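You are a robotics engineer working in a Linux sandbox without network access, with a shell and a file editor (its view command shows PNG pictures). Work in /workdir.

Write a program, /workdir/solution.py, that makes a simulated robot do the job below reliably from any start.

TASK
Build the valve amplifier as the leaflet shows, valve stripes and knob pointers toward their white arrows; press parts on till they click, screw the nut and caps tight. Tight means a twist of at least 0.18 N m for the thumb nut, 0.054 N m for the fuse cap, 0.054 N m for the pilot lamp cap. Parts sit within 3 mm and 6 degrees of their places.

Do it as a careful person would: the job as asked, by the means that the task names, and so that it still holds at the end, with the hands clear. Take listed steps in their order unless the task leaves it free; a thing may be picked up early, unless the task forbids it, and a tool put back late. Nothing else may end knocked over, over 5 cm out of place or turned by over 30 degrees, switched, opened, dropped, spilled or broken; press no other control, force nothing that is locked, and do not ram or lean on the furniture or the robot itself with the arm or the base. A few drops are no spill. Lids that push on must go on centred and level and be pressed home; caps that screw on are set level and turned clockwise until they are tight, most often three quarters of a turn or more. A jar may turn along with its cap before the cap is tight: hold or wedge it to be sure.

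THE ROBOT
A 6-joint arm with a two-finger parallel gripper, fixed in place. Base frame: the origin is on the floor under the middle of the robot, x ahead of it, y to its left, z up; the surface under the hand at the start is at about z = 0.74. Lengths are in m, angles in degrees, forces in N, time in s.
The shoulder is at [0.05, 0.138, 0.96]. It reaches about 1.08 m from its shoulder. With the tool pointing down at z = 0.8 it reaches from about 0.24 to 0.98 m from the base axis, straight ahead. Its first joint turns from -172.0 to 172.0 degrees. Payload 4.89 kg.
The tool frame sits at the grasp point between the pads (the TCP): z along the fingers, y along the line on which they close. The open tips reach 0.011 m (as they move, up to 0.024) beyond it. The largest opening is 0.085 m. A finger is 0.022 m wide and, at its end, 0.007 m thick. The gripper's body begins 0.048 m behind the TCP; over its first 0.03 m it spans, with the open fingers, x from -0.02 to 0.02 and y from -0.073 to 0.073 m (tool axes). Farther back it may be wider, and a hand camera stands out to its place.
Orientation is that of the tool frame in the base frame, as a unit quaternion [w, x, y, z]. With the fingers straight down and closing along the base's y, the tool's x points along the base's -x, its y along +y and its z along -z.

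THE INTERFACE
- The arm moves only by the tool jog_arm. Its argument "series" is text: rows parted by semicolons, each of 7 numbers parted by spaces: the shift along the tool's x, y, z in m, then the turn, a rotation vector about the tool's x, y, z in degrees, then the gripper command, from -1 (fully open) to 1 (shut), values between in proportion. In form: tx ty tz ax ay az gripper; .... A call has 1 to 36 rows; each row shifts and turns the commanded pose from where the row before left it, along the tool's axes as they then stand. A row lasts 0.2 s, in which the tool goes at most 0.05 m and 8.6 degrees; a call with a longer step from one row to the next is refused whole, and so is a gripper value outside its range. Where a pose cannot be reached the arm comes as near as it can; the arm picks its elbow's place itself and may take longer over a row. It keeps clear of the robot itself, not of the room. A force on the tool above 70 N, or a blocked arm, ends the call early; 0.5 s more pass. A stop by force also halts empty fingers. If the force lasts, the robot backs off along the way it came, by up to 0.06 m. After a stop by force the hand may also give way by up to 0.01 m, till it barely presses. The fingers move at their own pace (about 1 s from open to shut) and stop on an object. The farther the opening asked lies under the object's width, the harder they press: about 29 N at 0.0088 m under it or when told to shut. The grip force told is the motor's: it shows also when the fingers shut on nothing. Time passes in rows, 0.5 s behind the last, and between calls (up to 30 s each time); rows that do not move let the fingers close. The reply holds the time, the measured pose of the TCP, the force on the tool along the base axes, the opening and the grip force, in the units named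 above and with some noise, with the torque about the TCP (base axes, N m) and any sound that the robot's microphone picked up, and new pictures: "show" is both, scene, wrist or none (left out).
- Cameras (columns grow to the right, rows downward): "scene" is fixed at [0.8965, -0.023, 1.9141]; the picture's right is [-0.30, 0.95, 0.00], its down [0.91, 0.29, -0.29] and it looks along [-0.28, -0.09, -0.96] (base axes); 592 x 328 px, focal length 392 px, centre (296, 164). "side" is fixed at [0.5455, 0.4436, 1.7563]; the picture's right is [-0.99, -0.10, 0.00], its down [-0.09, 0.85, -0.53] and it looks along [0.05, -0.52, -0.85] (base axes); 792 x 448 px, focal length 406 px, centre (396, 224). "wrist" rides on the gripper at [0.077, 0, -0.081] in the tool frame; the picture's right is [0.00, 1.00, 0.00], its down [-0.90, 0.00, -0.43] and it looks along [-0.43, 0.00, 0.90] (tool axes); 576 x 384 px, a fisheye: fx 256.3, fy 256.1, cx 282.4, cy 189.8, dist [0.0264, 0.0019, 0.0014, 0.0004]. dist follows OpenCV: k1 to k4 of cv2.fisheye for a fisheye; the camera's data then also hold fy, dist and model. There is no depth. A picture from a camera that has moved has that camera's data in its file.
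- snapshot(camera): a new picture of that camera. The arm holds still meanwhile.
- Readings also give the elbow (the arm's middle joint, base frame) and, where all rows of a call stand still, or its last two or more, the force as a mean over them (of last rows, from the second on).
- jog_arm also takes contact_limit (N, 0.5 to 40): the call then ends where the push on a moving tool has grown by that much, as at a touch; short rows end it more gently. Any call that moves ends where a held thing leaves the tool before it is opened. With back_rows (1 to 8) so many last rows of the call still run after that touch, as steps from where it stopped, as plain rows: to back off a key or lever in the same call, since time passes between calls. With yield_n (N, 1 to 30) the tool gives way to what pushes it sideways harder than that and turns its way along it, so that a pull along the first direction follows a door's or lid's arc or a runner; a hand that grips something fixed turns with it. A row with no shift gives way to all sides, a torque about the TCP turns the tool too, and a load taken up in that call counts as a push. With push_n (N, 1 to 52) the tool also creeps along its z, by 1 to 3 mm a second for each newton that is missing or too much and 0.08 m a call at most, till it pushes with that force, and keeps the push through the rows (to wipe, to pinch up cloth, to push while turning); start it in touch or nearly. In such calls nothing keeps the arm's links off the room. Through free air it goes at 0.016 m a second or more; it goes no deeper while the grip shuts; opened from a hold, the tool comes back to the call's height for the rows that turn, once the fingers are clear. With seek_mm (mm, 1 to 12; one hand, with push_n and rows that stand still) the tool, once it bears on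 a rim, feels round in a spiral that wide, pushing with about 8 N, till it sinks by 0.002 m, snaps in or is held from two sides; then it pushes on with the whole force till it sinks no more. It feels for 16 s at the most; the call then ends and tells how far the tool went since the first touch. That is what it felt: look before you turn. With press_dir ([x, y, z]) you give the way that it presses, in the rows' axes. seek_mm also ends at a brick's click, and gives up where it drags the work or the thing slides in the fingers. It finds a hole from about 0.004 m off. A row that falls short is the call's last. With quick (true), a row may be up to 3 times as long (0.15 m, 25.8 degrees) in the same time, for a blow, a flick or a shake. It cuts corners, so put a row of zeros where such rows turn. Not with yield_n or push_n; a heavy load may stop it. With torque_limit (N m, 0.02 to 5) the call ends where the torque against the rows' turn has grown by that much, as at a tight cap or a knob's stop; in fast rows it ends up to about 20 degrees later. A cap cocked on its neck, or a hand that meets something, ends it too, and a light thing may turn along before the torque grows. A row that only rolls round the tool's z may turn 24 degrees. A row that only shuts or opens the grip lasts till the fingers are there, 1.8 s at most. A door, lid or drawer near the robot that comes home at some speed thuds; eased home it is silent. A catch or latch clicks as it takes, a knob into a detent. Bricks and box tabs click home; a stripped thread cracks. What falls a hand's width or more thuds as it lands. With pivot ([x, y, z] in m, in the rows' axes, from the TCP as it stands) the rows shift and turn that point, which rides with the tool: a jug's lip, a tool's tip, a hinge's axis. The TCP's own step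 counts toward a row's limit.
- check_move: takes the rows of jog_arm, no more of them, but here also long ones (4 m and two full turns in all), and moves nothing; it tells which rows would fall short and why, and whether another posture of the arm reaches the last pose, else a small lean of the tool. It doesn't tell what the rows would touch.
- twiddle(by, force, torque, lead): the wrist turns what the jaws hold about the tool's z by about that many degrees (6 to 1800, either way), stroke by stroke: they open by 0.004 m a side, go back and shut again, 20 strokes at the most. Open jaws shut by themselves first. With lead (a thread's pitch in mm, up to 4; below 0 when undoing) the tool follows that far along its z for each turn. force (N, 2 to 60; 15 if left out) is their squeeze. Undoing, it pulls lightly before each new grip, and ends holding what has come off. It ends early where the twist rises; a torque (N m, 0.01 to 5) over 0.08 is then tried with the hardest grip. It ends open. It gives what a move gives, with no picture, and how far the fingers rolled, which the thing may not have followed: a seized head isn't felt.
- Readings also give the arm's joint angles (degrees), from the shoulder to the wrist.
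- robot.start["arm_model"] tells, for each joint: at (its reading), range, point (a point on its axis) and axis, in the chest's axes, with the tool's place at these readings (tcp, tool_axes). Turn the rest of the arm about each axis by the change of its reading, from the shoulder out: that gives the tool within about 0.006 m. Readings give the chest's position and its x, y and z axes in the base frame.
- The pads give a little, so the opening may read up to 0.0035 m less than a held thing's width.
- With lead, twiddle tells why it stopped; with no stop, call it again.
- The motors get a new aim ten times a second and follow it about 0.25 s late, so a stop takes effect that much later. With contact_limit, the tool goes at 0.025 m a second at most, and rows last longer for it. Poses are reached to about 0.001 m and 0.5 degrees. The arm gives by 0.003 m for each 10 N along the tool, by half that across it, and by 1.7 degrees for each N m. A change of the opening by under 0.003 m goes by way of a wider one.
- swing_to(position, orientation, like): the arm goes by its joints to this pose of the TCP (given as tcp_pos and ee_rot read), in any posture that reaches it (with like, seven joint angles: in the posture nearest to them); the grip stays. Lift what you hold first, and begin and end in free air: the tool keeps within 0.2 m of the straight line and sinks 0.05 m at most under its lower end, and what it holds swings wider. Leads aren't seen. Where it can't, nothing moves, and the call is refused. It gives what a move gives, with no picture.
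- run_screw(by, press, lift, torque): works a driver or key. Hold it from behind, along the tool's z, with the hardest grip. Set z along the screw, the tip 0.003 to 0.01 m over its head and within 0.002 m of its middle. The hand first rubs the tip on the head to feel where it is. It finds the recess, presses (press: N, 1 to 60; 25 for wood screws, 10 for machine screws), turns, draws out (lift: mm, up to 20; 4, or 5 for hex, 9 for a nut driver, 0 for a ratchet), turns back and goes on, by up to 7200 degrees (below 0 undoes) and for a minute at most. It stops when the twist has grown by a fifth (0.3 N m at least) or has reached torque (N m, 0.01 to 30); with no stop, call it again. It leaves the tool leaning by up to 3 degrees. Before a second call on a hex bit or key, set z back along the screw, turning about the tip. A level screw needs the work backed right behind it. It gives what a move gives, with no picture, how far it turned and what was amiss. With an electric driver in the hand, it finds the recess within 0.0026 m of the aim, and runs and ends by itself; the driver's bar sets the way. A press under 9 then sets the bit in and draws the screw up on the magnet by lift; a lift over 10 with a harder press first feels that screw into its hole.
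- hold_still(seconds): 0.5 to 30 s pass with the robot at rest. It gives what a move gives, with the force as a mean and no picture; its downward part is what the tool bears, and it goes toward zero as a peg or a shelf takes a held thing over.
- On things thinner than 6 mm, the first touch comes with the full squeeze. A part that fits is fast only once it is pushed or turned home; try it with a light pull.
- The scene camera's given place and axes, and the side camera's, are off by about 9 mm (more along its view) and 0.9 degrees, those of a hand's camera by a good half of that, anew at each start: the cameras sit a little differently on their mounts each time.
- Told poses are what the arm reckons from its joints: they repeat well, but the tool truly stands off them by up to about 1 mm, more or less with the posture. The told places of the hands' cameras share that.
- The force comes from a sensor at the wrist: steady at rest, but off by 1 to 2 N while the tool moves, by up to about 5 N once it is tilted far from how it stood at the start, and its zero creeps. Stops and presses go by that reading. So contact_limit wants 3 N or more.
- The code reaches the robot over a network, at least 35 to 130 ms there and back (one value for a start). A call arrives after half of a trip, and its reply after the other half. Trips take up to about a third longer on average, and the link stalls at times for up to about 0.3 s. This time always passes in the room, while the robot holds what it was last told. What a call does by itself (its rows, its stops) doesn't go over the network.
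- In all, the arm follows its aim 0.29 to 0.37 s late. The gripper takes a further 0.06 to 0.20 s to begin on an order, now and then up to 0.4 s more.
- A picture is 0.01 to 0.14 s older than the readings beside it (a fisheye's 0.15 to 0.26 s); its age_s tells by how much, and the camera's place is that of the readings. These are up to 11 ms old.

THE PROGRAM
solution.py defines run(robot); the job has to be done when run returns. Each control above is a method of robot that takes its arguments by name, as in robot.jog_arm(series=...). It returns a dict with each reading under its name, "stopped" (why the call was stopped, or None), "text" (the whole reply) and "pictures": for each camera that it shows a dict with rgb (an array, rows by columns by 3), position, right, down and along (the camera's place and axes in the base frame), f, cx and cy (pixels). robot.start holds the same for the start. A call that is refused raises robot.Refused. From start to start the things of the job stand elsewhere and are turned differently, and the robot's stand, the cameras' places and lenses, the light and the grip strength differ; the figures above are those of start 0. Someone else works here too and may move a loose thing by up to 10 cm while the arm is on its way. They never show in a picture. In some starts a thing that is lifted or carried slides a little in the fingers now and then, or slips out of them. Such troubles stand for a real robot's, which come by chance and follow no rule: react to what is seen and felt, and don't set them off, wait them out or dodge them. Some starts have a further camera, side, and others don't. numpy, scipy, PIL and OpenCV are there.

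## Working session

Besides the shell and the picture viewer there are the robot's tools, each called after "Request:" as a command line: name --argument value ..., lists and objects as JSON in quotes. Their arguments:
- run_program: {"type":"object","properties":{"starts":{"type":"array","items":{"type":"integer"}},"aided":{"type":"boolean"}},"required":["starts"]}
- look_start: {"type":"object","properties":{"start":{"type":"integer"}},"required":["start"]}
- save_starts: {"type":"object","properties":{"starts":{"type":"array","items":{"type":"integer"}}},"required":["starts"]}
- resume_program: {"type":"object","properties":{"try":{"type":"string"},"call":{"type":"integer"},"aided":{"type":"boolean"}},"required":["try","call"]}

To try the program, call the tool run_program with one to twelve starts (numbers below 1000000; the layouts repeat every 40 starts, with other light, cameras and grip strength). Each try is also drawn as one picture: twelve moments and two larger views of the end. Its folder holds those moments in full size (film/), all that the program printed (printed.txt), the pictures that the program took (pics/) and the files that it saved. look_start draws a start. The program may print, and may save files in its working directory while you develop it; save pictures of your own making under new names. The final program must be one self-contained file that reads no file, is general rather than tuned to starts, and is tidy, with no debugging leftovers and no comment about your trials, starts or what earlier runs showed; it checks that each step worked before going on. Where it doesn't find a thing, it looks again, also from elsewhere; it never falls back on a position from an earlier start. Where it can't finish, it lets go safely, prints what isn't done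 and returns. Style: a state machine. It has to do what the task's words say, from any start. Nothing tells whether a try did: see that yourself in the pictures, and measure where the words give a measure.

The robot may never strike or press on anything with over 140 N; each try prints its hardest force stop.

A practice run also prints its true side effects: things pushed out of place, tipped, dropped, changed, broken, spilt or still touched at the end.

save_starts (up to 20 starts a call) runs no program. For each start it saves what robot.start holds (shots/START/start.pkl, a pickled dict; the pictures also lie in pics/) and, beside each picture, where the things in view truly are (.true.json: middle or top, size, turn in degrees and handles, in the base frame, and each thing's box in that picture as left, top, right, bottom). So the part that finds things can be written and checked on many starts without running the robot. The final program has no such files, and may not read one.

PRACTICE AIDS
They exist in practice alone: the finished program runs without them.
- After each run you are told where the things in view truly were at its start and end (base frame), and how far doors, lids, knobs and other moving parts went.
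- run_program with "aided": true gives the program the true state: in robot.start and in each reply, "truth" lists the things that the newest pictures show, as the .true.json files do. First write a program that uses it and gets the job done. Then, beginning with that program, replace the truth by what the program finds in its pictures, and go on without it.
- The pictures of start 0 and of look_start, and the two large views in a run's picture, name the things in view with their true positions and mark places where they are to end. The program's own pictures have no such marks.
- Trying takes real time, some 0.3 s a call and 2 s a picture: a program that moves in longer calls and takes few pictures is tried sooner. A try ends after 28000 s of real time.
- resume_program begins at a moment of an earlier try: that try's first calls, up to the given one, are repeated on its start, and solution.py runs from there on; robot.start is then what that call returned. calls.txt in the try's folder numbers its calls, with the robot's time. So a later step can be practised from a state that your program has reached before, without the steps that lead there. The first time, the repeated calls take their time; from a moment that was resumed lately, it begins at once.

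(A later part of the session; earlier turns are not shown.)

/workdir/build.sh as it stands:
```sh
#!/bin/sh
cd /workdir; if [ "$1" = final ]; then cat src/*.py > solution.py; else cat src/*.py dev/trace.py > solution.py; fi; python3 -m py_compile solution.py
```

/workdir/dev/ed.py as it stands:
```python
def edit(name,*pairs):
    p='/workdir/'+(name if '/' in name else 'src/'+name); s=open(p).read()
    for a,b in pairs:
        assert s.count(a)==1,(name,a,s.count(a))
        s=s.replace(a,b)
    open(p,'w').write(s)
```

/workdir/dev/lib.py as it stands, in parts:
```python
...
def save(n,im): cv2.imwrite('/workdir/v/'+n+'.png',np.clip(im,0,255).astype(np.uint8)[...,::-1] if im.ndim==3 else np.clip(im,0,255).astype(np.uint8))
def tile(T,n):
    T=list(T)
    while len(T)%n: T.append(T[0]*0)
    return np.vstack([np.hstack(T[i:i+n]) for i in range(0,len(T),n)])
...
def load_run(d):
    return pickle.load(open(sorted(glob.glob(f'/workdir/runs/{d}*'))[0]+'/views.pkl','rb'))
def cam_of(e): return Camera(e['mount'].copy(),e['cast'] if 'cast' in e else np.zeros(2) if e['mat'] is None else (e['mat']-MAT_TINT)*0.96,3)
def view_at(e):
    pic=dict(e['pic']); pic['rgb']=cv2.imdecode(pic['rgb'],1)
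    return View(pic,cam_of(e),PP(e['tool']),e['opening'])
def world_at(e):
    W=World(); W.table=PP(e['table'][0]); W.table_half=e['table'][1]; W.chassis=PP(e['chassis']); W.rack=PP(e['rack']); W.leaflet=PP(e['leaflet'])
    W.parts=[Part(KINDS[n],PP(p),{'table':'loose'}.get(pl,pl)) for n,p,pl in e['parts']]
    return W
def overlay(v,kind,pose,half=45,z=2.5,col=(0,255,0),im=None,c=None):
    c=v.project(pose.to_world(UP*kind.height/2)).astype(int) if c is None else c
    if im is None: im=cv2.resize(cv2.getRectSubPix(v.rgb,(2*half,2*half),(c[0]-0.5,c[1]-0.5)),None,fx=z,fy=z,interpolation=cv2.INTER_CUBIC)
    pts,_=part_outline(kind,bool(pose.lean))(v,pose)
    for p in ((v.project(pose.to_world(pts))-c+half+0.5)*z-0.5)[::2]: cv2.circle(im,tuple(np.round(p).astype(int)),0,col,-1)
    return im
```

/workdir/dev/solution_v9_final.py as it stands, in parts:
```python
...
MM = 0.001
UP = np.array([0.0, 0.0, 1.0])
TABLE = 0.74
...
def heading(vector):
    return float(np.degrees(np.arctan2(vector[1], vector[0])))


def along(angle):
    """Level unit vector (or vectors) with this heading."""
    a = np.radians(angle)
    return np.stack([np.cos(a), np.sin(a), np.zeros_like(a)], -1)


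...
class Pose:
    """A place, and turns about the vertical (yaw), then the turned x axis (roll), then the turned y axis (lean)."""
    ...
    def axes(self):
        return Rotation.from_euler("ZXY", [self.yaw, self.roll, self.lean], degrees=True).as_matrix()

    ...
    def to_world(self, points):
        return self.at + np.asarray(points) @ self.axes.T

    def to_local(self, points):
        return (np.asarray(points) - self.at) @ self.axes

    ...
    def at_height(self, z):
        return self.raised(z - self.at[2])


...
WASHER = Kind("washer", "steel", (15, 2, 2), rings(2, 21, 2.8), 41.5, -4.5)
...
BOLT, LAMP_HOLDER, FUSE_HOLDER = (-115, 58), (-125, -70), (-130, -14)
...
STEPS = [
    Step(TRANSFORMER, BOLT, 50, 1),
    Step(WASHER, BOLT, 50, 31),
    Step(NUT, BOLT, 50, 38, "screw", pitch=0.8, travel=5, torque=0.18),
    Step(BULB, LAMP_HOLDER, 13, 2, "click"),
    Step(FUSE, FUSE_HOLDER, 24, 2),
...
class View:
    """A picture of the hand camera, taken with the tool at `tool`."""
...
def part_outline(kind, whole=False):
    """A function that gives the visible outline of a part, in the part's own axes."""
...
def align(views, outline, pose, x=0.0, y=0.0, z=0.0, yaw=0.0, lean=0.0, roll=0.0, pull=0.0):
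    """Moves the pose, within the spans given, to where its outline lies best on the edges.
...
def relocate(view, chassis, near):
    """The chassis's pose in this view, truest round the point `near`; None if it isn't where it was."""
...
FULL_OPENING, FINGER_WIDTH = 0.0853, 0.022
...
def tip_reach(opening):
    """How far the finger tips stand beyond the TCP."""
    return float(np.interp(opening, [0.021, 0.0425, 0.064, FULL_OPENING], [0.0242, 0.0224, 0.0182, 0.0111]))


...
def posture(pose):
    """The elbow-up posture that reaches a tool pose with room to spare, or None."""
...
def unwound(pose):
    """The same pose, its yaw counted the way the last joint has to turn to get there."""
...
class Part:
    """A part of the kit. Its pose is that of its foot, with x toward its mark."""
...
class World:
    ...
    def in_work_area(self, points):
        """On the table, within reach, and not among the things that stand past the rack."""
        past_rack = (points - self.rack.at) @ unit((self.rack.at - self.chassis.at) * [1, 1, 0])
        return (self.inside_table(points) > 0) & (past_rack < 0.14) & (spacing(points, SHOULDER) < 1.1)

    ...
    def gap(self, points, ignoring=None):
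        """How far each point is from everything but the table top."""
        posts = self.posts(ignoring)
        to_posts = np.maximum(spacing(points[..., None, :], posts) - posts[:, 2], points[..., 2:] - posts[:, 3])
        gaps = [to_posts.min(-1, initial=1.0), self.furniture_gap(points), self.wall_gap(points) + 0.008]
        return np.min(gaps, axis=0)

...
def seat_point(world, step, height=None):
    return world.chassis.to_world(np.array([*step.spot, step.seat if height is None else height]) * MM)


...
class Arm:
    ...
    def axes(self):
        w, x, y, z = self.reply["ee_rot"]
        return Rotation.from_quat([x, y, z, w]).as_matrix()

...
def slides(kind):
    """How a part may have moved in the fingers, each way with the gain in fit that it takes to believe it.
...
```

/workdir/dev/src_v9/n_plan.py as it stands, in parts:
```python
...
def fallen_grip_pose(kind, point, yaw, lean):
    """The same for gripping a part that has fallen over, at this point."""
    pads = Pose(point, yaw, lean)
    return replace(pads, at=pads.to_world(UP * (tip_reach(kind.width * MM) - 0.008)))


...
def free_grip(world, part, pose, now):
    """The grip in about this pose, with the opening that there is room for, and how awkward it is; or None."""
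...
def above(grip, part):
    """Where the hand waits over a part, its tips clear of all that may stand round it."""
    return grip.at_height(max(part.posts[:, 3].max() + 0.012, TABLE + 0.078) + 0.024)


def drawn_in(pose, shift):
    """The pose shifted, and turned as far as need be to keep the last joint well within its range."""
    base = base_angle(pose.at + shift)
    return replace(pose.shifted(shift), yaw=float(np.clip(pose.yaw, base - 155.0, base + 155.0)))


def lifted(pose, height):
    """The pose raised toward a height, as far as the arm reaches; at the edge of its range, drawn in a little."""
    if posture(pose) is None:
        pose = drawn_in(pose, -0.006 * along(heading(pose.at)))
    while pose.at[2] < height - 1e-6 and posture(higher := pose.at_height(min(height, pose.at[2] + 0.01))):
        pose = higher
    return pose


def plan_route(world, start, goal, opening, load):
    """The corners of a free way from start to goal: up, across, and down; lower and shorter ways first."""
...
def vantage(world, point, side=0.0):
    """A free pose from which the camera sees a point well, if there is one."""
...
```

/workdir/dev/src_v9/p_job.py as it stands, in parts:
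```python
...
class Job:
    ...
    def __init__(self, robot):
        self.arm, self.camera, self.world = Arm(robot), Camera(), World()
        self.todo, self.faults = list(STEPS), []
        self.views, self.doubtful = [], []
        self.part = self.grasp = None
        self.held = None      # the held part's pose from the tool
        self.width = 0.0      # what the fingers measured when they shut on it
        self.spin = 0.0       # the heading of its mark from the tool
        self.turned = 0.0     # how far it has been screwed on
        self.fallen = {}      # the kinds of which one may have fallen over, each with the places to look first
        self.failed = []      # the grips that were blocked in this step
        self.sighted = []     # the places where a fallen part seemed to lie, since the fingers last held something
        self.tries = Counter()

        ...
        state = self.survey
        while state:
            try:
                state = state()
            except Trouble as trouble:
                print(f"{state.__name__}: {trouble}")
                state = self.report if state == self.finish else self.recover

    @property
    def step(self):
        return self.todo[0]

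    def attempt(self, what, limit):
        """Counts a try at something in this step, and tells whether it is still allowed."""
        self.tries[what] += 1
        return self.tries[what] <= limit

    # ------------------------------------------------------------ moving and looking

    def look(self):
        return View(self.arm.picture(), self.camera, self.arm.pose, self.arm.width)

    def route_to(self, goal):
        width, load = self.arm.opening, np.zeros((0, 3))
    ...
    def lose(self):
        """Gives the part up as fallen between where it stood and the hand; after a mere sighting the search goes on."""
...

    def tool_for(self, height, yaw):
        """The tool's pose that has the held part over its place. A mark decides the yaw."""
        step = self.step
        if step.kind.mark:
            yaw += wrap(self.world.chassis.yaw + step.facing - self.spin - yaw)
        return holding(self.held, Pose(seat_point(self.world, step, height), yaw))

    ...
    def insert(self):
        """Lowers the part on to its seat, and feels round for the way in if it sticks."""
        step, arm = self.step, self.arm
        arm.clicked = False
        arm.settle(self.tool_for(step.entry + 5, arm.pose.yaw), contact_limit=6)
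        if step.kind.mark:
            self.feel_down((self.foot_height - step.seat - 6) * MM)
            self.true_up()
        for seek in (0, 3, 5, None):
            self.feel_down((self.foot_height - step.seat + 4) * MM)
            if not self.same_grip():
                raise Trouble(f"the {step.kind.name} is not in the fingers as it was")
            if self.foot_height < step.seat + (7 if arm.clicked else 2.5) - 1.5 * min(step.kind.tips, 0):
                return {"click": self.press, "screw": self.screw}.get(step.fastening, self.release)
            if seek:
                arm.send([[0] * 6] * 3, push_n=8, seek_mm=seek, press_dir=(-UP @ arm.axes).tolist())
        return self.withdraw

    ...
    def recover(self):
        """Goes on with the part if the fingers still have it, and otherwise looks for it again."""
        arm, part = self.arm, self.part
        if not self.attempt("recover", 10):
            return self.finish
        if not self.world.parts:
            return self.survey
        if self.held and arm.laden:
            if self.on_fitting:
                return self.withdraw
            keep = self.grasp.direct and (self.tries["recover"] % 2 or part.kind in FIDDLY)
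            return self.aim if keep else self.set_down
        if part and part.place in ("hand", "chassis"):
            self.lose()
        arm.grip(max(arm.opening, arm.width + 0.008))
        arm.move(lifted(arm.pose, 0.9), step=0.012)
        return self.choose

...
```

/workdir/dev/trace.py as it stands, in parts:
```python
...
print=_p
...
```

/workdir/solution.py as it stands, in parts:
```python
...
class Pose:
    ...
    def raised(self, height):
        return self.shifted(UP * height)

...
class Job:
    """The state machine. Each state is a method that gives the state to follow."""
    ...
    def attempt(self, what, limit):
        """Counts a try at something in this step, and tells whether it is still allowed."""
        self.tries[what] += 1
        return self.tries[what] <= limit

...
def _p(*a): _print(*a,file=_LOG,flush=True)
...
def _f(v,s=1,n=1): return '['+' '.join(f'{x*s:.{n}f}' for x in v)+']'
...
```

```bash
cd /workdir && cat > dev/w126.py <<'EOF'
exec(open('/workdir/dev/lib.py').read())
import json
R=load_run('056_start126'); e=next(e for e in R if e['step']==1 and e['state']=='aim'); cam=cam_of(e); W=world_at(e)
v0=view_at(e); rel_at=v0.tool.to_local(v0.told_at); rel_ax=v0.tool.axes.T@v0.told_axes
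print('rel',rel_at*1e3)
def load(n,op):
    j=json.load(open(f'/workdir/runs/055_start126/pics/{n:03d}_wrist.json')); j['rgb']=cv2.imread(f'/workdir/runs/055_start126/pics/{n:03d}_wrist.png')[...,::-1].copy()
    A=Rotation.from_matrix(np.array([j[k] for k in('right','down','along')]).T).as_matrix()@rel_ax.T
    yaw,roll,lean=Rotation.from_matrix(A).as_euler('ZXY',degrees=True)
    t=Pose(np.array(j['position'])-A@rel_at,yaw,lean,roll); return View(j,cam,t,op)
if __name__=='__main__':
  T=[]
  for name,v in (('056',v0),('85',load(85,.0408)),('99',load(99,.0408))):
    tool=v.tool; held=Pose(np.array([0,0,-0.0175])); exp=Pose(tool.to_world(held.at),*tool.angles)
    ch=relocate(v,W.chassis,seat_point(W,STEPS[1])); print(name,np.round(tool.at,4),np.round(tool.angles,1),'bolt',ch and np.round(ch.to_world(np.array([*BOLT,0])*MM),4))
    for m,sp in slides(WASHER):
        p,s=align([v],part_outline(WASHER),exp,**sp,pull=0.03); print('   ',np.round(tool.to_local(p.at)*1e3,1),np.round(p.angles-tool.angles,1),round(s,2),round(s-m,2))
        T.append(overlay(v,WASHER,p,half=55,z=3))
  save('a',tile(T,3))
EOF
python3 dev/w126.py
```

```text
rel [-77.58780289   0.52243498  82.08117875]
056 [ 0.4415 -0.1272  0.8773] [84.2  0.2 -0. ] bolt [ 0.4422 -0.1275  0.7961]
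    [  0.5   0.7 -17.5] [0. 0. 0.] 0.8 0.8
    [ -0.2   0.7 -16.4] [0. 0. 0.] 0.83 0.73
    [ -1.   -0.  -15.6] [0.  0.3 0. ] 0.76 0.6
85 [ 0.4411 -0.129   0.8764] [-111.     0.    -0.2] bolt [ 0.4423 -0.1276  0.7961]
    [ -1.3   0.3 -17.5] [0. 0. 0.] 0.4 0.4
    [ -3.    0.5 -12.7] [0. 0. 0.] 0.61 0.51
    [ -3.5  -0.  -12.3] [ 0.  -1.9  0. ] 0.69 0.53
99 [ 0.4405 -0.1317  0.8715] [-1.11e+02 -1.00e-01 -2.00e-01] bolt [ 0.4422 -0.1278  0.7961]
    [ -1.1   0.2 -17.5] [0. 0. 0.] 0.4 0.4
    [ -2.9   0.5 -12.8] [0. 0. 0.] 0.62 0.52
    [ -4.2  -0.  -11.3] [ 0.  -0.7  0. ] 0.69 0.53
```

View /workdir/v/a.png

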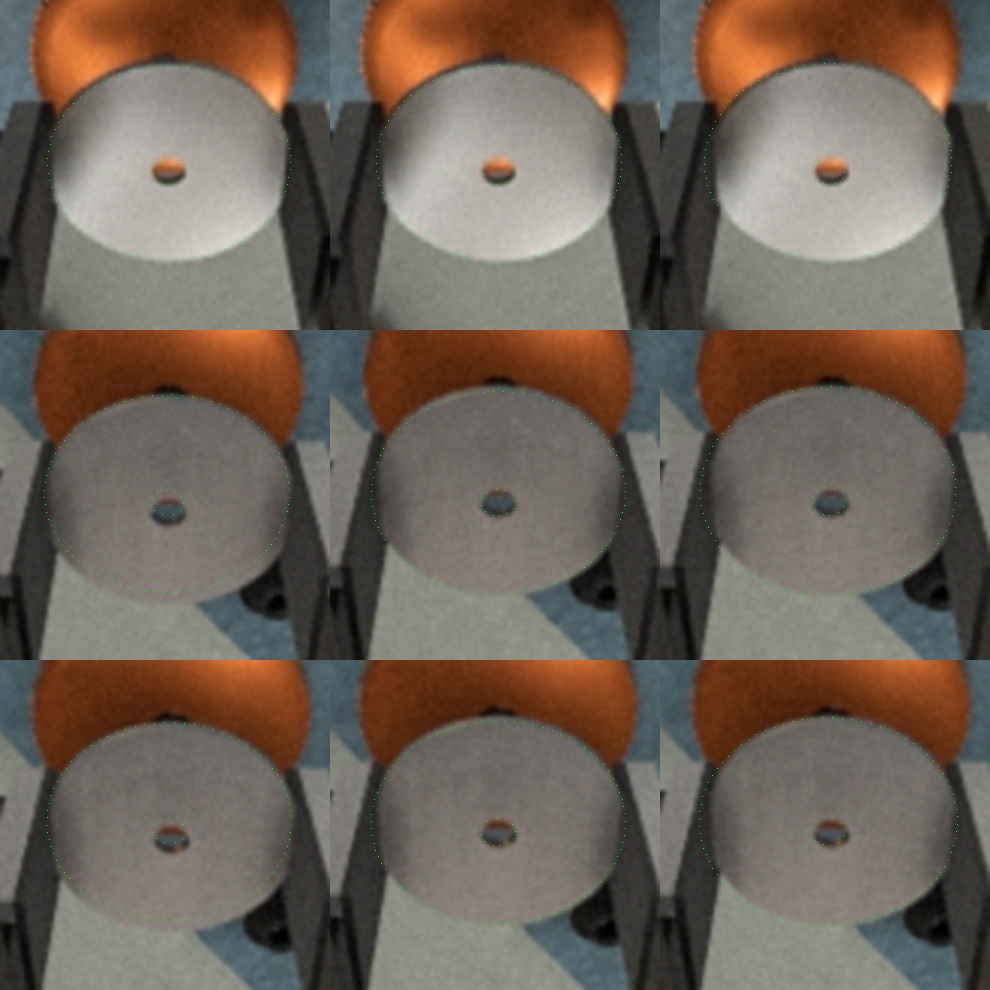

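```bash
cd /workdir && python3 - <<'EOF'
exec(open('/workdir/dev/ed.py').read())
edit('n_plan.py',
('''def lifted(pose, height):
    """The pose raised toward a height, as far as the arm reaches; at the edge of its range, drawn in a little."""
    if posture(pose) is None:
        pose = drawn_in(pose, -0.006 * along(heading(pose.at)))
''','''def in_range(pose):
    """The pose itself or, if that lies just outside the arm's range, one close by that is inside."""
    nudged = (replace(drawn_in(pose, shift * along(heading(pose.at))), lean=share * pose.lean)
              for share in (1.0, 0.94) for shift in (-0.006, 0.006, -0.012, 0.012))
    return next(filter(posture, itertools.chain([pose], nudged)), pose)


def lifted(pose, height):
    """The pose raised toward a height, as far as the arm reaches."""
    pose = in_range(pose)
'''))
edit('p_job.py',
('''    def tool_for(self, height, yaw):
''','''    @property
    def seated(self):
        """Whether it is down on its seat. The washer stays short of that by as much as the tips stand out under it."""
        overhang = min((self.held.at[2] + tip_reach(self.width)) / MM + 2, 13) if self.part.kind is WASHER else 0
        return self.foot_height < self.step.seat + (7 if self.arm.clicked else 2.5) + max(overhang, 0)

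    def tool_for(self, height, yaw):
'''),
('''            if self.foot_height < step.seat + (7 if arm.clicked else 2.5) - 1.5 * min(step.kind.tips, 0):
''','''            if self.seated:
'''),
('''        if part and part.place in ("hand", "chassis"):
            self.lose()
''','''        if part and part.place in ("hand", "chassis"):
            self.failed.append(self.grasp.pose)
            self.lose()
'''),
('''# the grips that were blocked in this step''','''# the grips that were blocked or did not hold in this step'''))
EOF
cat > dev/stuck.py <<'EOF'
exec(open('/workdir/dev/lib.py').read())
import random
rng=np.random.default_rng(1); new=lifted
def old(pose,height):
    if posture(pose) is None: pose=drawn_in(pose,-0.006*along(heading(pose.at)))
    while pose.at[2]<height-1e-6 and posture(higher:=pose.at_height(min(height,pose.at[2]+0.01))): pose=higher
    return pose
res=Counter(); t0=time.time()
for run in ('056_start126','053_start109','053_start112','053_start148'):
    e=next(e for e in load_run(run) if e['step']==1 and e['state']=='aim'); W=world_at(e); n=0
    while n<60:
        at=along(rng.uniform(-60,25))*rng.uniform(0.38,0.95)+UP*TABLE
        if not W.in_work_area(at[None])[0] or W.gap(at+UP*0.005)<0.04: continue
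        g=fallen_grip_pose(WASHER,at,rng.uniform(-180,180),rng.choice([55,45,38,-45,22,0])); part=Part(WASHER,Pose(at))
        f=free_grip(W,part,g,g)
        if not f: continue
        g=f[0].pose; J=posture(g)
        edge=min(J.elbow-15,152-J.elbow,J.wrist-35,145-J.wrist,172-abs(J.twist))
        if edge>1.5 and rng.random()>0.03: continue
        goal=vantage(W,at)
        if goal is None or not plan_route(W,unwound(goal),unwound(above(g,part)),0.05,np.zeros((0,3))): continue
        n+=1; p=Pose(g.at+UP*0.03+rng.normal(0,0.001,3),g.yaw+rng.normal(0,.4),g.lean+rng.normal(0,.5),rng.normal(0,.2))
        for name,fn in (('old',old),('new',new)):
            lifted=fn; ok=plan_route(W,fn(p,0.9),unwound(goal),FULL_OPENING,np.zeros((0,3))) is not None
            res[name,ok]+=1
            if name=='new' and not ok: print(run,np.round(p.at,3),np.round(p.angles),[round(x) for x in(J.elbow,J.wrist,J.twist)],np.round(fn(p,0.9).at,3))
        lifted=new
        if time.time()-t0>100: break
print(res,time.time()-t0)
EOF
timeout 200 python3 dev/stuck.py; cat dev/mkwasher.py
```

```text
Counter({('new', True): 240, ('old', True): 229, ('old', False): 11}) 68.59742641448975
import sys,os
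os.system('/workdir/build.sh')
s=open('/workdir/solution.py').read()
x=open('/workdir/dev/xslip.py').read().replace("if _rng.random()<PROB:","if j.part.kind is WASHER:").replace("self.tries['search']>=8","self.tries['search']>=12").replace("self.tries.clear(); self.part=None","self.tries.clear(); self.part=None; self.failed=[]; self.sighted=[]")
s+=f'SEED={sys.argv[1]}; PROB=1.0\nSTEPS[:]=STEPS[:2]\n'+x
open('/workdir/solution.py','w').write(s)
```

```bash
cd /workdir && ./build.sh && cat >> solution.py <<'EOF'
import os
STEPS[:]=STEPS[:2]
_N=int(os.getcwd().split('start')[-1])
_co=Job.close_on
def close_on(self,grasp):
    if _N%2==0 and self.part.kind is WASHER and self.part.place=='rack': grasp=replace(grasp,pose=grasp.pose.raised(-0.005))
    _co(self,grasp); _p(f'      closed w{self.arm.width*1e3:.1f} at{_f(self.arm.pose.at,1e3)} lean{self.arm.pose.lean:.1f} want{_f(grasp.pose.at,1e3)} F{_f(self.arm.reply["force"])}',[t['centre'] for t in self.arm.reply.get('truth') or [] if 'washer' in str(t.get('name'))])
Job.close_on=close_on
_ins=Job.insert
def insert(self):
    if _N%2 and self.part.kind is WASHER and self.attempt('x',1): return self.set_down
    return _ins(self)
Job.insert=insert
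EOF
python3 -c "import ast;ast.parse(open('/workdir/solution.py').read())"
```

```text
(no output)
```

Request:
run_program --starts '[126,6,47,87,11,53,19]' --aided true

```text
start 126: the program ran to its end; ended at 200 s after 82 calls; force stops 0; side effects: none; picture: runs/057_start126/film.png
truly, at the start (base frame, m): amplifier chassis middle [0.569, -0.153, 0.793], turned 15.0 degrees; ring transformer middle [0.894, -0.498, 0.755], turned -15.0 degrees; clamping washer middle [0.49, 0.17, 0.773], turned -68.0 degrees; fuse middle [0.514, 0.111, 0.768], turned -68.0 degrees; rectifier valve middle [0.466, 0.23, 0.802], turned -48.0 degrees; power valve middle [0.553, 0.195, 0.794], turned -83.0 degrees; power valve middle [0.529, 0.255, 0.794], turned -38.0 degrees; small valve middle [0.6, 0.077, 0.783], turned -93.0 degrees; small valve middle [0.537, 0.051, 0.783], turned -58.0 degrees; valve shield middle [0.685, -0.535, 0.772], turned -2.0 degrees; valve shield middle [0.729, -0.365, 0.772], turned -148.0 degrees; can capacitor middle [0.453, -0.546, 0.765], turned -167.0 degrees; can capacitor middle [0.648, -0.451, 0.765], turned 69.0 degrees; red knob middle [0.793, -0.516, 0.75], turned 78.0 degrees; cream knob middle [0.653, -0.637, 0.75], turned -8.0 degrees; cream knob middle [0.429, -0.381, 0.75], turned 86.0 degrees
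truly, at the end (base frame, m): amplifier chassis middle [0.569, -0.153, 0.793], turned 15.0 degrees; ring transformer middle [0.443, -0.128, 0.812], turned -118.0 degrees; clamping washer middle [0.442, -0.127, 0.828], turned -80.0 degrees; fuse middle [0.514, 0.111, 0.768], turned -68.0 degrees; rectifier valve middle [0.466, 0.23, 0.802], turned -48.0 degrees; power valve middle [0.553, 0.195, 0.794], turned -83.0 degrees; power valve middle [0.529, 0.255, 0.794], turned -38.0 degrees; small valve middle [0.6, 0.077, 0.783], turned -93.0 degrees; small valve middle [0.537, 0.051, 0.783], turned -58.0 degrees; valve shield middle [0.685, -0.535, 0.772], turned -2.0 degrees; valve shield middle [0.729, -0.365, 0.772], turned -148.0 degrees; can capacitor middle [0.453, -0.546, 0.765], turned -167.0 degrees; can capacitor middle [0.648, -0.451, 0.765], turned 69.0 degrees; red knob middle [0.793, -0.516, 0.75], turned 78.0 degrees; cream knob middle [0.653, -0.637, 0.75], turned -8.0 degrees; cream knob middle [0.429, -0.381, 0.75], turned 86.0 degrees
left 0 [] 18set_down; 18pick:the part has slipped out of the fingers; 18search

start 6: the program ran to its end; ended at 198 s after 76 calls; force stops 0; side effects: none; picture: runs/057_start6/film.png
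truly, at the start (base frame, m): amplifier chassis middle [0.569, -0.153, 0.793], turned 15.0 degrees; ring transformer middle [0.894, -0.498, 0.755], turned -15.0 degrees; clamping washer middle [0.49, 0.17, 0.773], turned -68.0 degrees; fuse middle [0.514, 0.111, 0.768], turned -68.0 degrees; rectifier valve middle [0.466, 0.23, 0.802], turned -48.0 degrees; power valve middle [0.553, 0.195, 0.794], turned -83.0 degrees; power valve middle [0.529, 0.255, 0.794], turned -38.0 degrees; small valve middle [0.6, 0.077, 0.783], turned -93.0 degrees; small valve middle [0.537, 0.051, 0.783], turned -58.0 degrees; valve shield middle [0.685, -0.535, 0.772], turned -2.0 degrees; valve shield middle [0.729, -0.365, 0.772], turned -148.0 degrees; can capacitor middle [0.453, -0.546, 0.765], turned -167.0 degrees; can capacitor middle [0.648, -0.451, 0.765], turned 69.0 degrees; red knob middle [0.793, -0.516, 0.75], turned 78.0 degrees; cream knob middle [0.653, -0.637, 0.75], turned -8.0 degrees; cream knob middle [0.429, -0.381, 0.75], turned 86.0 degrees
truly, at the end (base frame, m): amplifier chassis middle [0.569, -0.153, 0.793], turned 15.0 degrees; ring transformer middle [0.442, -0.128, 0.812], turned 60.0 degrees; clamping washer middle [0.443, -0.128, 0.828], turned -79.0 degrees; fuse middle [0.514, 0.111, 0.768], turned -68.0 degrees; rectifier valve middle [0.466, 0.23, 0.802], turned -48.0 degrees; power valve middle [0.553, 0.195, 0.794], turned -83.0 degrees; power valve middle [0.529, 0.255, 0.794], turned -38.0 degrees; small valve middle [0.6, 0.077, 0.783], turned -93.0 degrees; small valve middle [0.537, 0.051, 0.783], turned -58.0 degrees; valve shield middle [0.685, -0.535, 0.772], turned -2.0 degrees; valve shield middle [0.729, -0.365, 0.772], turned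 -148.0 degrees; can capacitor middle [0.453, -0.546, 0.765], turned -167.0 degrees; can capacitor middle [0.648, -0.451, 0.765], turned 69.0 degrees; red knob middle [0.793, -0.516, 0.75], turned 78.0 degrees; cream knob middle [0.653, -0.637, 0.75], turned -8.0 degrees; cream knob middle [0.429, -0.381, 0.75], turned 86.0 degrees
left 0 [] 18set_down

start 47: the program ran to its end; ended at 209 s after 87 calls; force stops 0; side effects: none; picture: runs/057_start47/film.png
truly, at the start (base frame, m): amplifier chassis middle [0.547, -0.033, 0.793], turned -179.0 degrees; ring transformer middle [0.646, -0.293, 0.755], turned -73.0 degrees; clamping washer middle [0.463, 0.254, 0.773], turned -66.0 degrees; fuse middle [0.489, 0.196, 0.768], turned -66.0 degrees; rectifier valve middle [0.437, 0.313, 0.802], turned -46.0 degrees; power valve middle [0.525, 0.282, 0.794], turned -81.0 degrees; power valve middle [0.499, 0.34, 0.794], turned -36.0 degrees; small valve middle [0.577, 0.165, 0.783], turned -91.0 degrees; small valve middle [0.515, 0.137, 0.783], turned -56.0 degrees; valve shield middle [0.544, -0.183, 0.772], turned -95.0 degrees; valve shield middle [0.54, -0.439, 0.772], turned -127.0 degrees; can capacitor middle [0.38, -0.422, 0.765], turned -93.0 degrees; can capacitor middle [0.591, -0.515, 0.765], turned -153.0 degrees; red knob middle [0.475, -0.276, 0.75], turned 126.0 degrees; cream knob middle [0.552, -0.377, 0.75], turned 3.0 degrees; cream knob middle [0.628, -0.454, 0.75], turned -157.0 degrees
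truly, at the end (base frame, m): amplifier chassis middle [0.547, -0.033, 0.793], turned -179.0 degrees; ring transformer middle [0.664, -0.088, 0.812], turned -10.0 degrees; clamping washer middle [0.664, -0.089, 0.828], turned -129.0 degrees; rectifier valve middle [0.437, 0.313, 0.802], turned -46.0 degrees; power valve middle [0.525, 0.282, 0.794], turned -81.0 degrees; power valve middle [0.499, 0.34, 0.794], turned -36.0 degrees; small valve middle [0.577, 0.165, 0.783], turned -91.0 degrees; small valve middle [0.515, 0.137, 0.783], turned -56.0 degrees; valve shield middle [0.544, -0.183, 0.772], turned -95.0 degrees; valve shield middle [0.54, -0.439, 0.772], turned -127.0 degrees; can capacitor middle [0.38, -0.422, 0.765], turned -93.0 degrees; can capacitor middle [0.591, -0.515, 0.765], turned -153.0 degrees; red knob middle [0.475, -0.276, 0.75], turned 126.0 degrees; cream knob middle [0.552, -0.377, 0.75], turned 3.0 degrees; cream knob middle [0.628, -0.454, 0.75], turned -157.0 degrees; black knob middle [0.476, -0.446, 0.75], turned 13.0 degrees
left 0 [] 18pick:the fingers did not close on the transformer; 18search; 19set_down

start 87: the program ran to its end; ended at 218 s after 87 calls; force stops 0; side effects: none; picture: runs/057_start87/film.png
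truly, at the start (base frame, m): amplifier chassis middle [0.547, -0.033, 0.793], turned -179.0 degrees; ring transformer middle [0.646, -0.293, 0.755], turned -73.0 degrees; clamping washer middle [0.463, 0.254, 0.773], turned -66.0 degrees; fuse middle [0.489, 0.196, 0.768], turned -66.0 degrees; rectifier valve middle [0.437, 0.313, 0.802], turned -46.0 degrees; power valve middle [0.525, 0.282, 0.794], turned -81.0 degrees; power valve middle [0.499, 0.34, 0.794], turned -36.0 degrees; small valve middle [0.577, 0.165, 0.783], turned -91.0 degrees; small valve middle [0.515, 0.137, 0.783], turned -56.0 degrees; valve shield middle [0.544, -0.183, 0.772], turned -95.0 degrees; valve shield middle [0.54, -0.439, 0.772], turned -127.0 degrees; can capacitor middle [0.38, -0.422, 0.765], turned -93.0 degrees; can capacitor middle [0.591, -0.515, 0.765], turned -153.0 degrees; red knob middle [0.475, -0.276, 0.75], turned 126.0 degrees; cream knob middle [0.552, -0.377, 0.75], turned 3.0 degrees; cream knob middle [0.628, -0.454, 0.75], turned -157.0 degrees
truly, at the end (base frame, m): amplifier chassis middle [0.547, -0.033, 0.793], turned -179.0 degrees; ring transformer middle [0.664, -0.088, 0.812], turned -117.0 degrees; clamping washer middle [0.663, -0.088, 0.828], turned 46.0 degrees; fuse middle [0.489, 0.196, 0.768], turned -66.0 degrees; rectifier valve middle [0.437, 0.313, 0.802], turned -46.0 degrees; power valve middle [0.525, 0.282, 0.794], turned -81.0 degrees; power valve middle [0.499, 0.34, 0.794], turned -36.0 degrees; small valve middle [0.577, 0.165, 0.783], turned -91.0 degrees; small valve middle [0.515, 0.137, 0.783], turned -56.0 degrees; valve shield middle [0.544, -0.183, 0.772], turned -95.0 degrees; valve shield middle [0.54, -0.439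, 0.772], turned -127.0 degrees; can capacitor middle [0.38, -0.422, 0.765], turned -93.0 degrees; can capacitor middle [0.591, -0.515, 0.765], turned -153.0 degrees; red knob middle [0.475, -0.276, 0.75], turned 126.0 degrees; cream knob middle [0.552, -0.377, 0.75], turned 3.0 degrees; cream knob middle [0.628, -0.454, 0.75], turned -157.0 degrees
left 0 [] 19set_down; 19aim:the part has slipped out of the fingers; 19search

start 11: the program ran to its end; ended at 182 s after 71 calls; force stops 0; side effects: none; picture: runs/057_start11/film.png
truly, at the start (base frame, m): amplifier chassis middle [0.678, -0.185, 0.793], turned -89.0 degrees; ring transformer middle [0.643, -0.401, 0.755], turned -90.0 degrees; clamping washer middle [0.51, 0.168, 0.773], turned -66.0 degrees; fuse middle [0.536, 0.109, 0.768], turned -66.0 degrees; rectifier valve middle [0.484, 0.227, 0.802], turned -46.0 degrees; power valve middle [0.572, 0.195, 0.794], turned -81.0 degrees; power valve middle [0.547, 0.254, 0.794], turned -36.0 degrees; small valve middle [0.624, 0.078, 0.783], turned -91.0 degrees; small valve middle [0.561, 0.051, 0.783], turned -56.0 degrees; valve shield middle [0.382, -0.587, 0.772], turned 167.0 degrees; valve shield middle [0.831, -0.684, 0.772], turned -92.0 degrees; can capacitor middle [0.54, -0.435, 0.765], turned -76.0 degrees; can capacitor middle [0.721, -0.562, 0.765], turned 77.0 degrees; red knob middle [0.503, -0.504, 0.75], turned -29.0 degrees; cream knob middle [0.49, -0.052, 0.75], turned -116.0 degrees; cream knob middle [0.848, -0.549, 0.75], turned 85.0 degrees
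truly, at the end (base frame, m): amplifier chassis middle [0.678, -0.185, 0.793], turned -89.0 degrees; ring transformer middle [0.734, -0.069, 0.812], turned -180.0 degrees; clamping washer middle [0.732, -0.069, 0.828], turned -55.0 degrees; fuse middle [0.536, 0.11, 0.768], turned -66.0 degrees; rectifier valve middle [0.484, 0.227, 0.802], turned -46.0 degrees; power valve middle [0.572, 0.195, 0.794], turned -81.0 degrees; power valve middle [0.547, 0.254, 0.794], turned -36.0 degrees; small valve middle [0.624, 0.078, 0.783], turned -91.0 degrees; small valve middle [0.561, 0.051, 0.783], turned -56.0 degrees; valve shield middle [0.382, -0.587, 0.772], turned 167.0 degrees; valve shield middle [0.831, -0.684, 0.772], turned -92.0 degrees; can capacitor middle [0.54, -0.435, 0.765], turned -76.0 degrees; can capacitor middle [0.721, -0.562, 0.765], turned 77.0 degrees; red knob middle [0.503, -0.504, 0.75], turned -29.0 degrees; cream knob middle [0.49, -0.052, 0.75], turned -116.0 degrees; cream knob middle [0.848, -0.549, 0.75], turned 85.0 degrees
left 0 [] 19set_down

start 53: the program ran to its end; ended at 297 s after 120 calls; force stops 0; side effects: none; picture: runs/057_start53/film.png
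truly, at the start (base frame, m): amplifier chassis middle [0.808, -0.17, 0.793], turned -90.0 degrees; ring transformer middle [0.894, -0.417, 0.755], turned -86.0 degrees; clamping washer middle [0.656, 0.206, 0.773], turned -95.0 degrees; fuse middle [0.65, 0.142, 0.768], turned -95.0 degrees; rectifier valve middle [0.661, 0.27, 0.802], turned -75.0 degrees; power valve middle [0.723, 0.2, 0.794], turned -110.0 degrees; power valve middle [0.729, 0.264, 0.794], turned -65.0 degrees; small valve middle [0.712, 0.073, 0.783], turned -120.0 degrees; small valve middle [0.645, 0.078, 0.783], turned -85.0 degrees; valve shield middle [0.693, -0.371, 0.772], turned 10.0 degrees; valve shield middle [0.782, -0.378, 0.772], turned -128.0 degrees; can capacitor middle [0.789, -0.623, 0.765], turned 116.0 degrees; can capacitor middle [0.786, -0.459, 0.765], turned -24.0 degrees; red knob middle [0.566, -0.423, 0.75], turned -169.0 degrees; cream knob middle [0.631, -0.154, 0.75], turned 101.0 degrees; cream knob middle [0.646, -0.487, 0.75], turned 120.0 degrees
truly, at the end (base frame, m): amplifier chassis middle [0.808, -0.17, 0.793], turned -90.0 degrees; ring transformer middle [0.867, -0.055, 0.812], turned 168.0 degrees; clamping washer middle [0.866, -0.055, 0.829], turned 124.0 degrees; fuse middle [0.65, 0.142, 0.768], turned -95.0 degrees; rectifier valve middle [0.661, 0.27, 0.802], turned -75.0 degrees; power valve middle [0.723, 0.2, 0.794], turned -110.0 degrees; power valve middle [0.729, 0.264, 0.794], turned -65.0 degrees; small valve middle [0.713, 0.073, 0.783], turned -120.0 degrees; small valve middle [0.645, 0.078, 0.783], turned -85.0 degrees; valve shield middle [0.693, -0.371, 0.772], turned 10.0 degrees; valve shield middle [0.782, -0.378,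 0.772], turned -128.0 degrees; can capacitor middle [0.789, -0.623, 0.765], turned 116.0 degrees; can capacitor middle [0.786, -0.459, 0.765], turned -24.0 degrees; red knob middle [0.566, -0.423, 0.75], turned -169.0 degrees; cream knob middle [0.631, -0.154, 0.75], turned 101.0 degrees; cream knob middle [0.646, -0.487, 0.75], turned 120.0 degrees
left 0 [] 18set_down; 19set_down*2; 19aim:the part has slipped out of the fingers; 19search; 19aim:there is no free way

start 19: the program ran to its end; ended at 239 s after 95 calls; force stops 0; side effects: none; picture: runs/057_start19/film.png
truly, at the start (base frame, m): amplifier chassis middle [0.533, -0.057, 0.793], turned 29.0 degrees; ring transformer middle [0.663, -0.279, 0.755], turned -80.0 degrees; clamping washer middle [0.581, 0.28, 0.773], turned -88.0 degrees; fuse middle [0.583, 0.216, 0.768], turned -88.0 degrees; rectifier valve middle [0.579, 0.344, 0.802], turned -68.0 degrees; power valve middle [0.649, 0.282, 0.794], turned -103.0 degrees; power valve middle [0.647, 0.346, 0.794], turned -58.0 degrees; small valve middle [0.653, 0.154, 0.783], turned -113.0 degrees; small valve middle [0.585, 0.152, 0.783], turned -78.0 degrees; valve shield middle [0.669, -0.414, 0.772], turned 3.0 degrees; valve shield middle [0.512, -0.479, 0.772], turned -126.0 degrees; can capacitor middle [0.595, -0.344, 0.765], turned 177.0 degrees; can capacitor middle [0.56, -0.56, 0.765], turned 174.0 degrees; red knob middle [0.823, -0.332, 0.75], turned -100.0 degrees; cream knob middle [0.769, -0.195, 0.75], turned -24.0 degrees; cream knob middle [0.532, -0.252, 0.75], turned 84.0 degrees
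truly, at the end (base frame, m): amplifier chassis middle [0.533, -0.057, 0.793], turned 29.0 degrees; ring transformer middle [0.405, -0.06, 0.812], turned -80.0 degrees; clamping washer middle [0.405, -0.06, 0.828], turned 133.0 degrees; fuse middle [0.583, 0.216, 0.768], turned -88.0 degrees; rectifier valve middle [0.579, 0.344, 0.802], turned -68.0 degrees; power valve middle [0.649, 0.282, 0.794], turned -103.0 degrees; power valve middle [0.647, 0.346, 0.794], turned -58.0 degrees; small valve middle [0.653, 0.154, 0.783], turned -113.0 degrees; small valve middle [0.585, 0.152, 0.783], turned -78.0 degrees; valve shield middle [0.669, -0.414, 0.772], turned 3.0 degrees; valve shield middle [0.512, -0.479, 0.772], turned -126.0 degrees; can capacitor middle [0.595, -0.344, 0.765], turned 177.0 degrees; can capacitor middle [0.56, -0.56, 0.765], turned 174.0 degrees; red knob middle [0.823, -0.332, 0.75], turned -100.0 degrees; cream knob middle [0.769, -0.195, 0.75], turned -24.0 degrees; cream knob middle [0.532, -0.252, 0.75], turned 84.0 degrees
left 0 [] 19set_down*2; 19aim:there is no free way*2; 19aim:the part has slipped out of the fingers; 19search
```

```bash
cd /workdir; for s in 53 19 87; do echo == $s; awk '/^19 washer set_down/{on=1} on' runs/057_start$s/trace.txt | grep -v "settle\|relocate" | cut -c1-150 | head -48; done; for s in 126 6; do grep -A6 "^19 washer insert" runs/057_start$s/trace.txt | cut -c1-130; done
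```

```text
== 53
19 washer set_down #69 t166 r208 at[0.867 -0.054 0.879] y-24 l-0 w40.3 h70.2 held[1.6 0.5 -12.5]
      #74 jog F[0.4 -0.2 0.9] w40.3 h-45.7 row 16: touch 
      down 60.0 went[-0.3 -0.3 -40.5]
19 washer approach #76 t182 r222 at[0.618 -0.039 0.813] y-24 l0 w49.6 part[0.620 -0.040 0.740] s1.00
19 washer pick #78 t190 r233 at[0.615 -0.051 0.842] y-113 l55 w57.7 part[0.623 -0.040 0.740] s0.92
      down 80.8 went[-0.1 -0.4 -80.2]
      closed w40.3 at[618.2 -51.3 762.2] lean55.4 want[618.1 -50.9 760.9] F[2.2 -0.5 3.7] [[0.622, -0.041, 0.741]]
19 washer aim #82 t201 r241 at[0.618 -0.051 0.791] y-113 l55 w40.3 h-27.5 held[11.3 0.0 -22.7]
   TROUBLE the part has slipped out of the fingers
19 washer recover #82 t202 r243 at[0.618 -0.051 0.839] y-113 l55 w27.6 h20.2 held[11.3 0.0 -22.7]
19 washer search #84 t206 r244 at[0.617 -0.051 0.900] y-114 l55 w35.7
19 washer approach #86 t213 r251 at[0.584 -0.037 0.990] y-4 l0 w85.3 part[0.635 -0.047 0.740] s0.89
19 washer pick #88 t224 r260 at[0.625 -0.054 0.842] y-139 l55 w57.3 part[0.637 -0.046 0.740] s0.93
      down 80.4 went[0.4 -0.4 -80.2]
      closed w40.9 at[627.6 -53.9 762.3] lean55.3 want[627.9 -54.1 760.9] F[0.9 -1.0 3.7] [[0.635, -0.047, 0.741]]
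19 washer aim #94 t236 r267 at[0.627 -0.054 0.791] y-139 l55 w40.9 h-27.9 held[11.5 0.0 -22.6]
   TROUBLE there is no free way
19 washer recover #94 t236 r268 at[0.627 -0.054 0.791] y-139 l55 w40.9 h-27.9 held[11.5 0.0 -22.6]
19 washer set_down #94 t236 r268 at[0.627 -0.054 0.791] y-139 l55 w40.9 h-27.9 held[11.5 0.0 -22.6]
      #98 jog F[-1.0 -0.6 -0.1] w40.9 h-56.3 row 17: touch 
      down 60.0 went[-0.1 0.0 -42.3]
19 washer approach #100 t251 r278 at[0.603 -0.044 0.811] y-184 l55 w49.9 part[0.615 -0.045 0.740] s0.93
19 washer pick #102 t256 r286 at[0.604 -0.049 0.842] y-159 l55 w58.0 part[0.615 -0.045 0.740] s0.93
      down 81.6 went[0.8 0.6 -81.8]
      closed w40.3 at[604.1 -47.9 762.2] lean55.2 want[603.9 -49.0 760.9] F[-1.9 0.3 5.2] [[0.613, -0.044, 0.741]]
19 washer aim #108 t269 r296 at[0.605 -0.049 0.790] y-159 l55 w40.3 h-27.9 held[11.8 0.0 -21.9]
      measure_held d[1.2 -0.6 -0.0] yaw0.0 lean0.0,0.0 s0.92
      measure_held d[1.4 -0.6 0.8] yaw0.0 lean0.0,0.0 s0.93
      measure_held d[1.3 0.0 0.2] yaw0.0 lean0.8,0.0 s0.80
19 washer insert #111 t284 r310 at[0.869 -0.043 0.882] y81 l55 w40.3 h63.2 held[12.5 -0.6 -20.9]
      #115 jog F[-3.8 0.6 0.9] w40.3 h32.3 row 15: touch 
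      down 28.0 went[-0.3 -0.1 -22.7]
19 washer release #115 t291 r316 at[0.868 -0.046 0.851] y81 l56 w40.3 h32.3 held[12.5 -0.6 -20.9]
19 washer check #117 t294 r318 at[0.868 -0.046 0.885] y81 l56 w49.3
      check d[-0.0 -0.4 1.8] yaw0.0 lean0.0,0.0 s0.86
20  finish #118 t295 r319 at[0.868 -0.046 0.885] y81 l56 w49.3
20  report #119 t297 r321 at[0.868 -0.046 1.051] y81 l56 w49.3
== 19
19 washer set_down #52 t133 r173 at[0.405 -0.060 0.879] y102 l0 w41.2 h64.8 held[0.5 0.2 -18.7]
      #55 jog F[0.2 -0.1 1.3] w41.2 h-52.3 row 16: touch 
      down 60.0 went[0.7 0.2 -42.1]
19 washer approach #57 t146 r189 at[0.425 0.100 0.812] y102 l-0 w50.0 part[0.425 0.100 0.740] s1.00
19 washer pick #59 t152 r195 at[0.423 0.112 0.842] y102 l55 w58.0 part[0.426 0.099 0.740] s0.79
      down 81.0 went[-0.3 0.0 -80.1]
      closed w40.3 at[423.3 110.6 761.9] lean55.0 want[423.7 110.9 760.9] F[1.4 0.1 -0.1] [[0.425, 0.099, 0.741]]
19 washer aim #63 t162 r202 at[0.423 0.111 0.791] y102 l55 w40.3 h-26.9 held[11.3 0.0 -22.1]
   TROUBLE there is no free way
19 washer recover #63 t162 r204 at[0.423 0.111 0.791] y102 l55 w40.3 h-26.9 held[11.3 0.0 -22.1]
19 washer aim #63 t162 r204 at[0.423 0.111 0.791] y102 l55 w40.3 h-26.9 held[11.3 0.0 -22.1]
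   TROUBLE there is no free way
19 washer recover #63 t162 r206 at[0.423 0.111 0.791] y102 l55 w40.3 h-26.9 held[11.3 0.0 -22.1]
19 washer set_down #63 t162 r206 at[0.423 0.111 0.791] y102 l55 w40.3 h-26.9 held[11.3 0.0 -22.1]
      #66 jog F[1.1 0.1 0.3] w40.3 h-55.9 row 16: touch 
      down 60.0 went[0.6 0.6 -41.9]
19 washer approach #68 t178 r218 at[0.418 0.117 0.812] y102 l55 w49.1 part[0.420 0.105 0.740] s0.79
19 washer pick #70 t182 r224 at[0.418 0.117 0.842] y102 l55 w57.1 part[0.420 0.106 0.740] s0.78
      down 81.5 went[-0.2 0.9 -80.7]
      closed w40.3 at[417.7 117.9 761.8] lean54.9 want[417.7 117.1 760.9] F[0.7 0.3 -0.5] [[0.42, 0.106, 0.741]]
19 washer aim #74 t192 r231 at[0.417 0.118 0.792] y102 l55 w40.3 h-26.1 held[10.6 0.0 -22.9]
   TROUBLE the part has slipped out of the fingers
19 washer recover #74 t195 r235 at[0.404 -0.037 0.881] y102 l54 w27.3 h63.5 held[10.6 0.0 -22.9]
19 washer search #76 t198 r237 at[0.404 -0.036 0.900] y102 l54 w35.3
19 washer approach #78 t205 r243 at[0.382 0.096 0.991] y14 l-0 w85.3 part[0.453 -0.023 0.796] s0.24
19 washer pick #80 t211 r251 at[0.463 -0.020 0.843] y14 l55 w57.1 part[0.454 -0.022 0.796] s0.81
      down 25.6 went[-0.2 -0.2 -25.4]
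      closed w42.0 at[465.1 -19.7 817.4] lean54.9 want[465.1 -19.4 816.9] F[2.6 0.0 1.2] [[0.454, -0.023, 0.801]]
19 washer aim #85 t220 r259 at[0.465 -0.020 0.847] y14 l55 w42.0 h29.3 held[10.7 0.0 -22.0]
      measure_held d[-0.4 0.3 0.0] yaw0.0 lean0.0,0.0 s0.78
      measure_held d[-0.5 0.2 -0.4] yaw0.0 lean0.0,0.0 s0.78
      measure_held d[-0.3 -0.0 0.8] yaw0.0 lean-4.2,0.0 s0.79
19 washer insert #87 t226 r265 at[0.403 -0.049 0.882] y104 l55 w42.0 h64.2 held[10.4 0.3 -22.3]
      #90 jog F[1.1 -0.5 1.0] w42.0 h31.7 row 15: touch 
      down 27.7 went[-0.1 -0.3 -23.1]
19 washer release #90 t232 r272 at[0.403 -0.049 0.849] y104 l55 w42.0 h31.7 held[10.4 0.3 -22.3]
19 washer check #92 t235 r274 at[0.403 -0.049 0.884] y104 l55 w50.8
      check d[-0.0 0.2 0.1] yaw0.0 lean0.0,0.0 s0.77
20  finish #93 t236 r276 at[0.403 -0.049 0.884] y104 l55 w50.8
20  report #94 t239 r277 at[0.403 -0.049 1.050] y104 l55 w50.8
== 87
19 washer set_down #55 t138 r187 at[0.666 -0.089 0.878] y45 l0 w41.2 h63.3 held[0.6 -0.4 -18.5]
      #58 jog F[0.1 0.0 1.5] w41.2 h-52.4 row 17: touch 
      down 60.0 went[0.1 -0.5 -42.8]
19 washer approach #60 t150 r200 at[0.679 -0.220 0.812] y45 l0 w50.4 part[0.680 -0.220 0.740] s1.00
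19 washer pick #62 t160 r213 at[0.687 -0.230 0.842] y-60 l55 w57.3 part[0.681 -0.220 0.740] s0.94
      down 80.8 went[-0.2 -0.2 -80.6]
      closed w41.2 at[686.6 -230.4 761.6] lean55.1 want[686.8 -230.4 760.9] F[-0.8 1.7 -1.5] [[0.68, -0.219, 0.741]]
19 washer aim #66 t170 r222 at[0.687 -0.230 0.791] y-60 l55 w41.2 h-26.2 held[11.0 0.0 -22.0]
   TROUBLE the part has slipped out of the fingers
19 washer recover #66 t173 r224 at[0.685 -0.210 0.883] y-60 l55 w27.2 h65.0 held[11.0 0.0 -22.0]
19 washer search #68 t175 r226 at[0.684 -0.212 0.900] y-60 l55 w35.1
19 washer approach #70 t181 r231 at[0.643 -0.208 0.990] y-18 l0 w85.3 part[0.673 -0.176 0.740] s0.95
19 washer pick #72 t189 r241 at[0.680 -0.187 0.843] y-63 l55 w57.3 part[0.674 -0.176 0.740] s0.94
      down 80.8 went[-0.3 -0.1 -80.8]
      closed w40.7 at[679.0 -186.8 761.5] lean55.3 want[679.0 -186.3 760.9] F[0.7 2.1 0.4] [[0.673, -0.175, 0.741]]
19 washer aim #78 t202 r250 at[0.679 -0.187 0.791] y-63 l55 w40.7 h-26.5 held[10.7 0.0 -22.4]
      measure_held d[-0.3 0.1 0.0] yaw0.0 lean0.0,0.0 s0.89
      measure_held d[0.1 0.2 1.5] yaw0.0 lean0.0,0.0 s0.93
      measure_held d[-0.0 -0.0 1.2] yaw0.0 lean0.5,0.0 s0.93
19 washer insert #80 t206 r255 at[0.669 -0.100 0.882] y-63 l55 w40.7 h64.7 held[10.5 0.1 -22.6]
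      #82 jog F[-0.8 2.1 -1.3] w40.7 h31.4 row 15: touch 
      down 27.3 went[0.1 -0.1 -22.9]
19 washer release #82 t211 r261 at[0.669 -0.100 0.849] y-63 l55 w40.7 h31.4 held[10.5 0.1 -22.6]
19 washer check #84 t214 r264 at[0.670 -0.100 0.884] y-63 l55 w49.6
      check d[0.0 -0.2 1.5] yaw0.0 lean0.0,0.0 s0.89
20  finish #85 t215 r266 at[0.670 -0.100 0.884] y-63 l55 w49.6
20  report #86 t218 r268 at[0.670 -0.100 1.050] y-63 l55 w49.6
19 washer insert #75 t189 r205 at[0.442 -0.128 0.874] y-122 l0 w41.3 h63.9 held[0.2 -0.2 -14.2]
      settle n1 e[-0.0 0.3 0.3] -0.0 -0.1
      #77 jog F[-0.1 -0.1 0.8] w41.3 h39.6 row 11: touch 
      down 28.3 went[0.1 -0.1 -15.7]
19 washer release #77 t193 r210 at[0.442 -0.127 0.850] y-122 l-0 w41.3 h39.6 held[0.2 -0.2 -14.2]
19 washer check #79 t196 r214 at[0.442 -0.127 0.885] y-122 l-0 w50.0
      relocate d[0.3 -0.1 0.0] yaw0.01
19 washer insert #68 t184 r219 at[0.444 -0.128 0.875] y-122 l-0 w41.3 h64.5 held[-0.4 0.2 -14.2]
      settle n3 e[-0.5 -0.2 0.1] 0.0 -0.1
      #72 jog F[0.5 0.2 2.3] w41.3 h39.8 row 11: touch 
      down 28.1 went[0.6 0.5 -15.3]
19 washer release #72 t190 r226 at[0.443 -0.128 0.850] y-122 l0 w41.3 h39.8 held[-0.4 0.2 -14.2]
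19 washer check #74 t193 r229 at[0.442 -0.128 0.886] y-122 l0 w50.0
      relocate d[0.1 -0.0 0.0] yaw0.01
```

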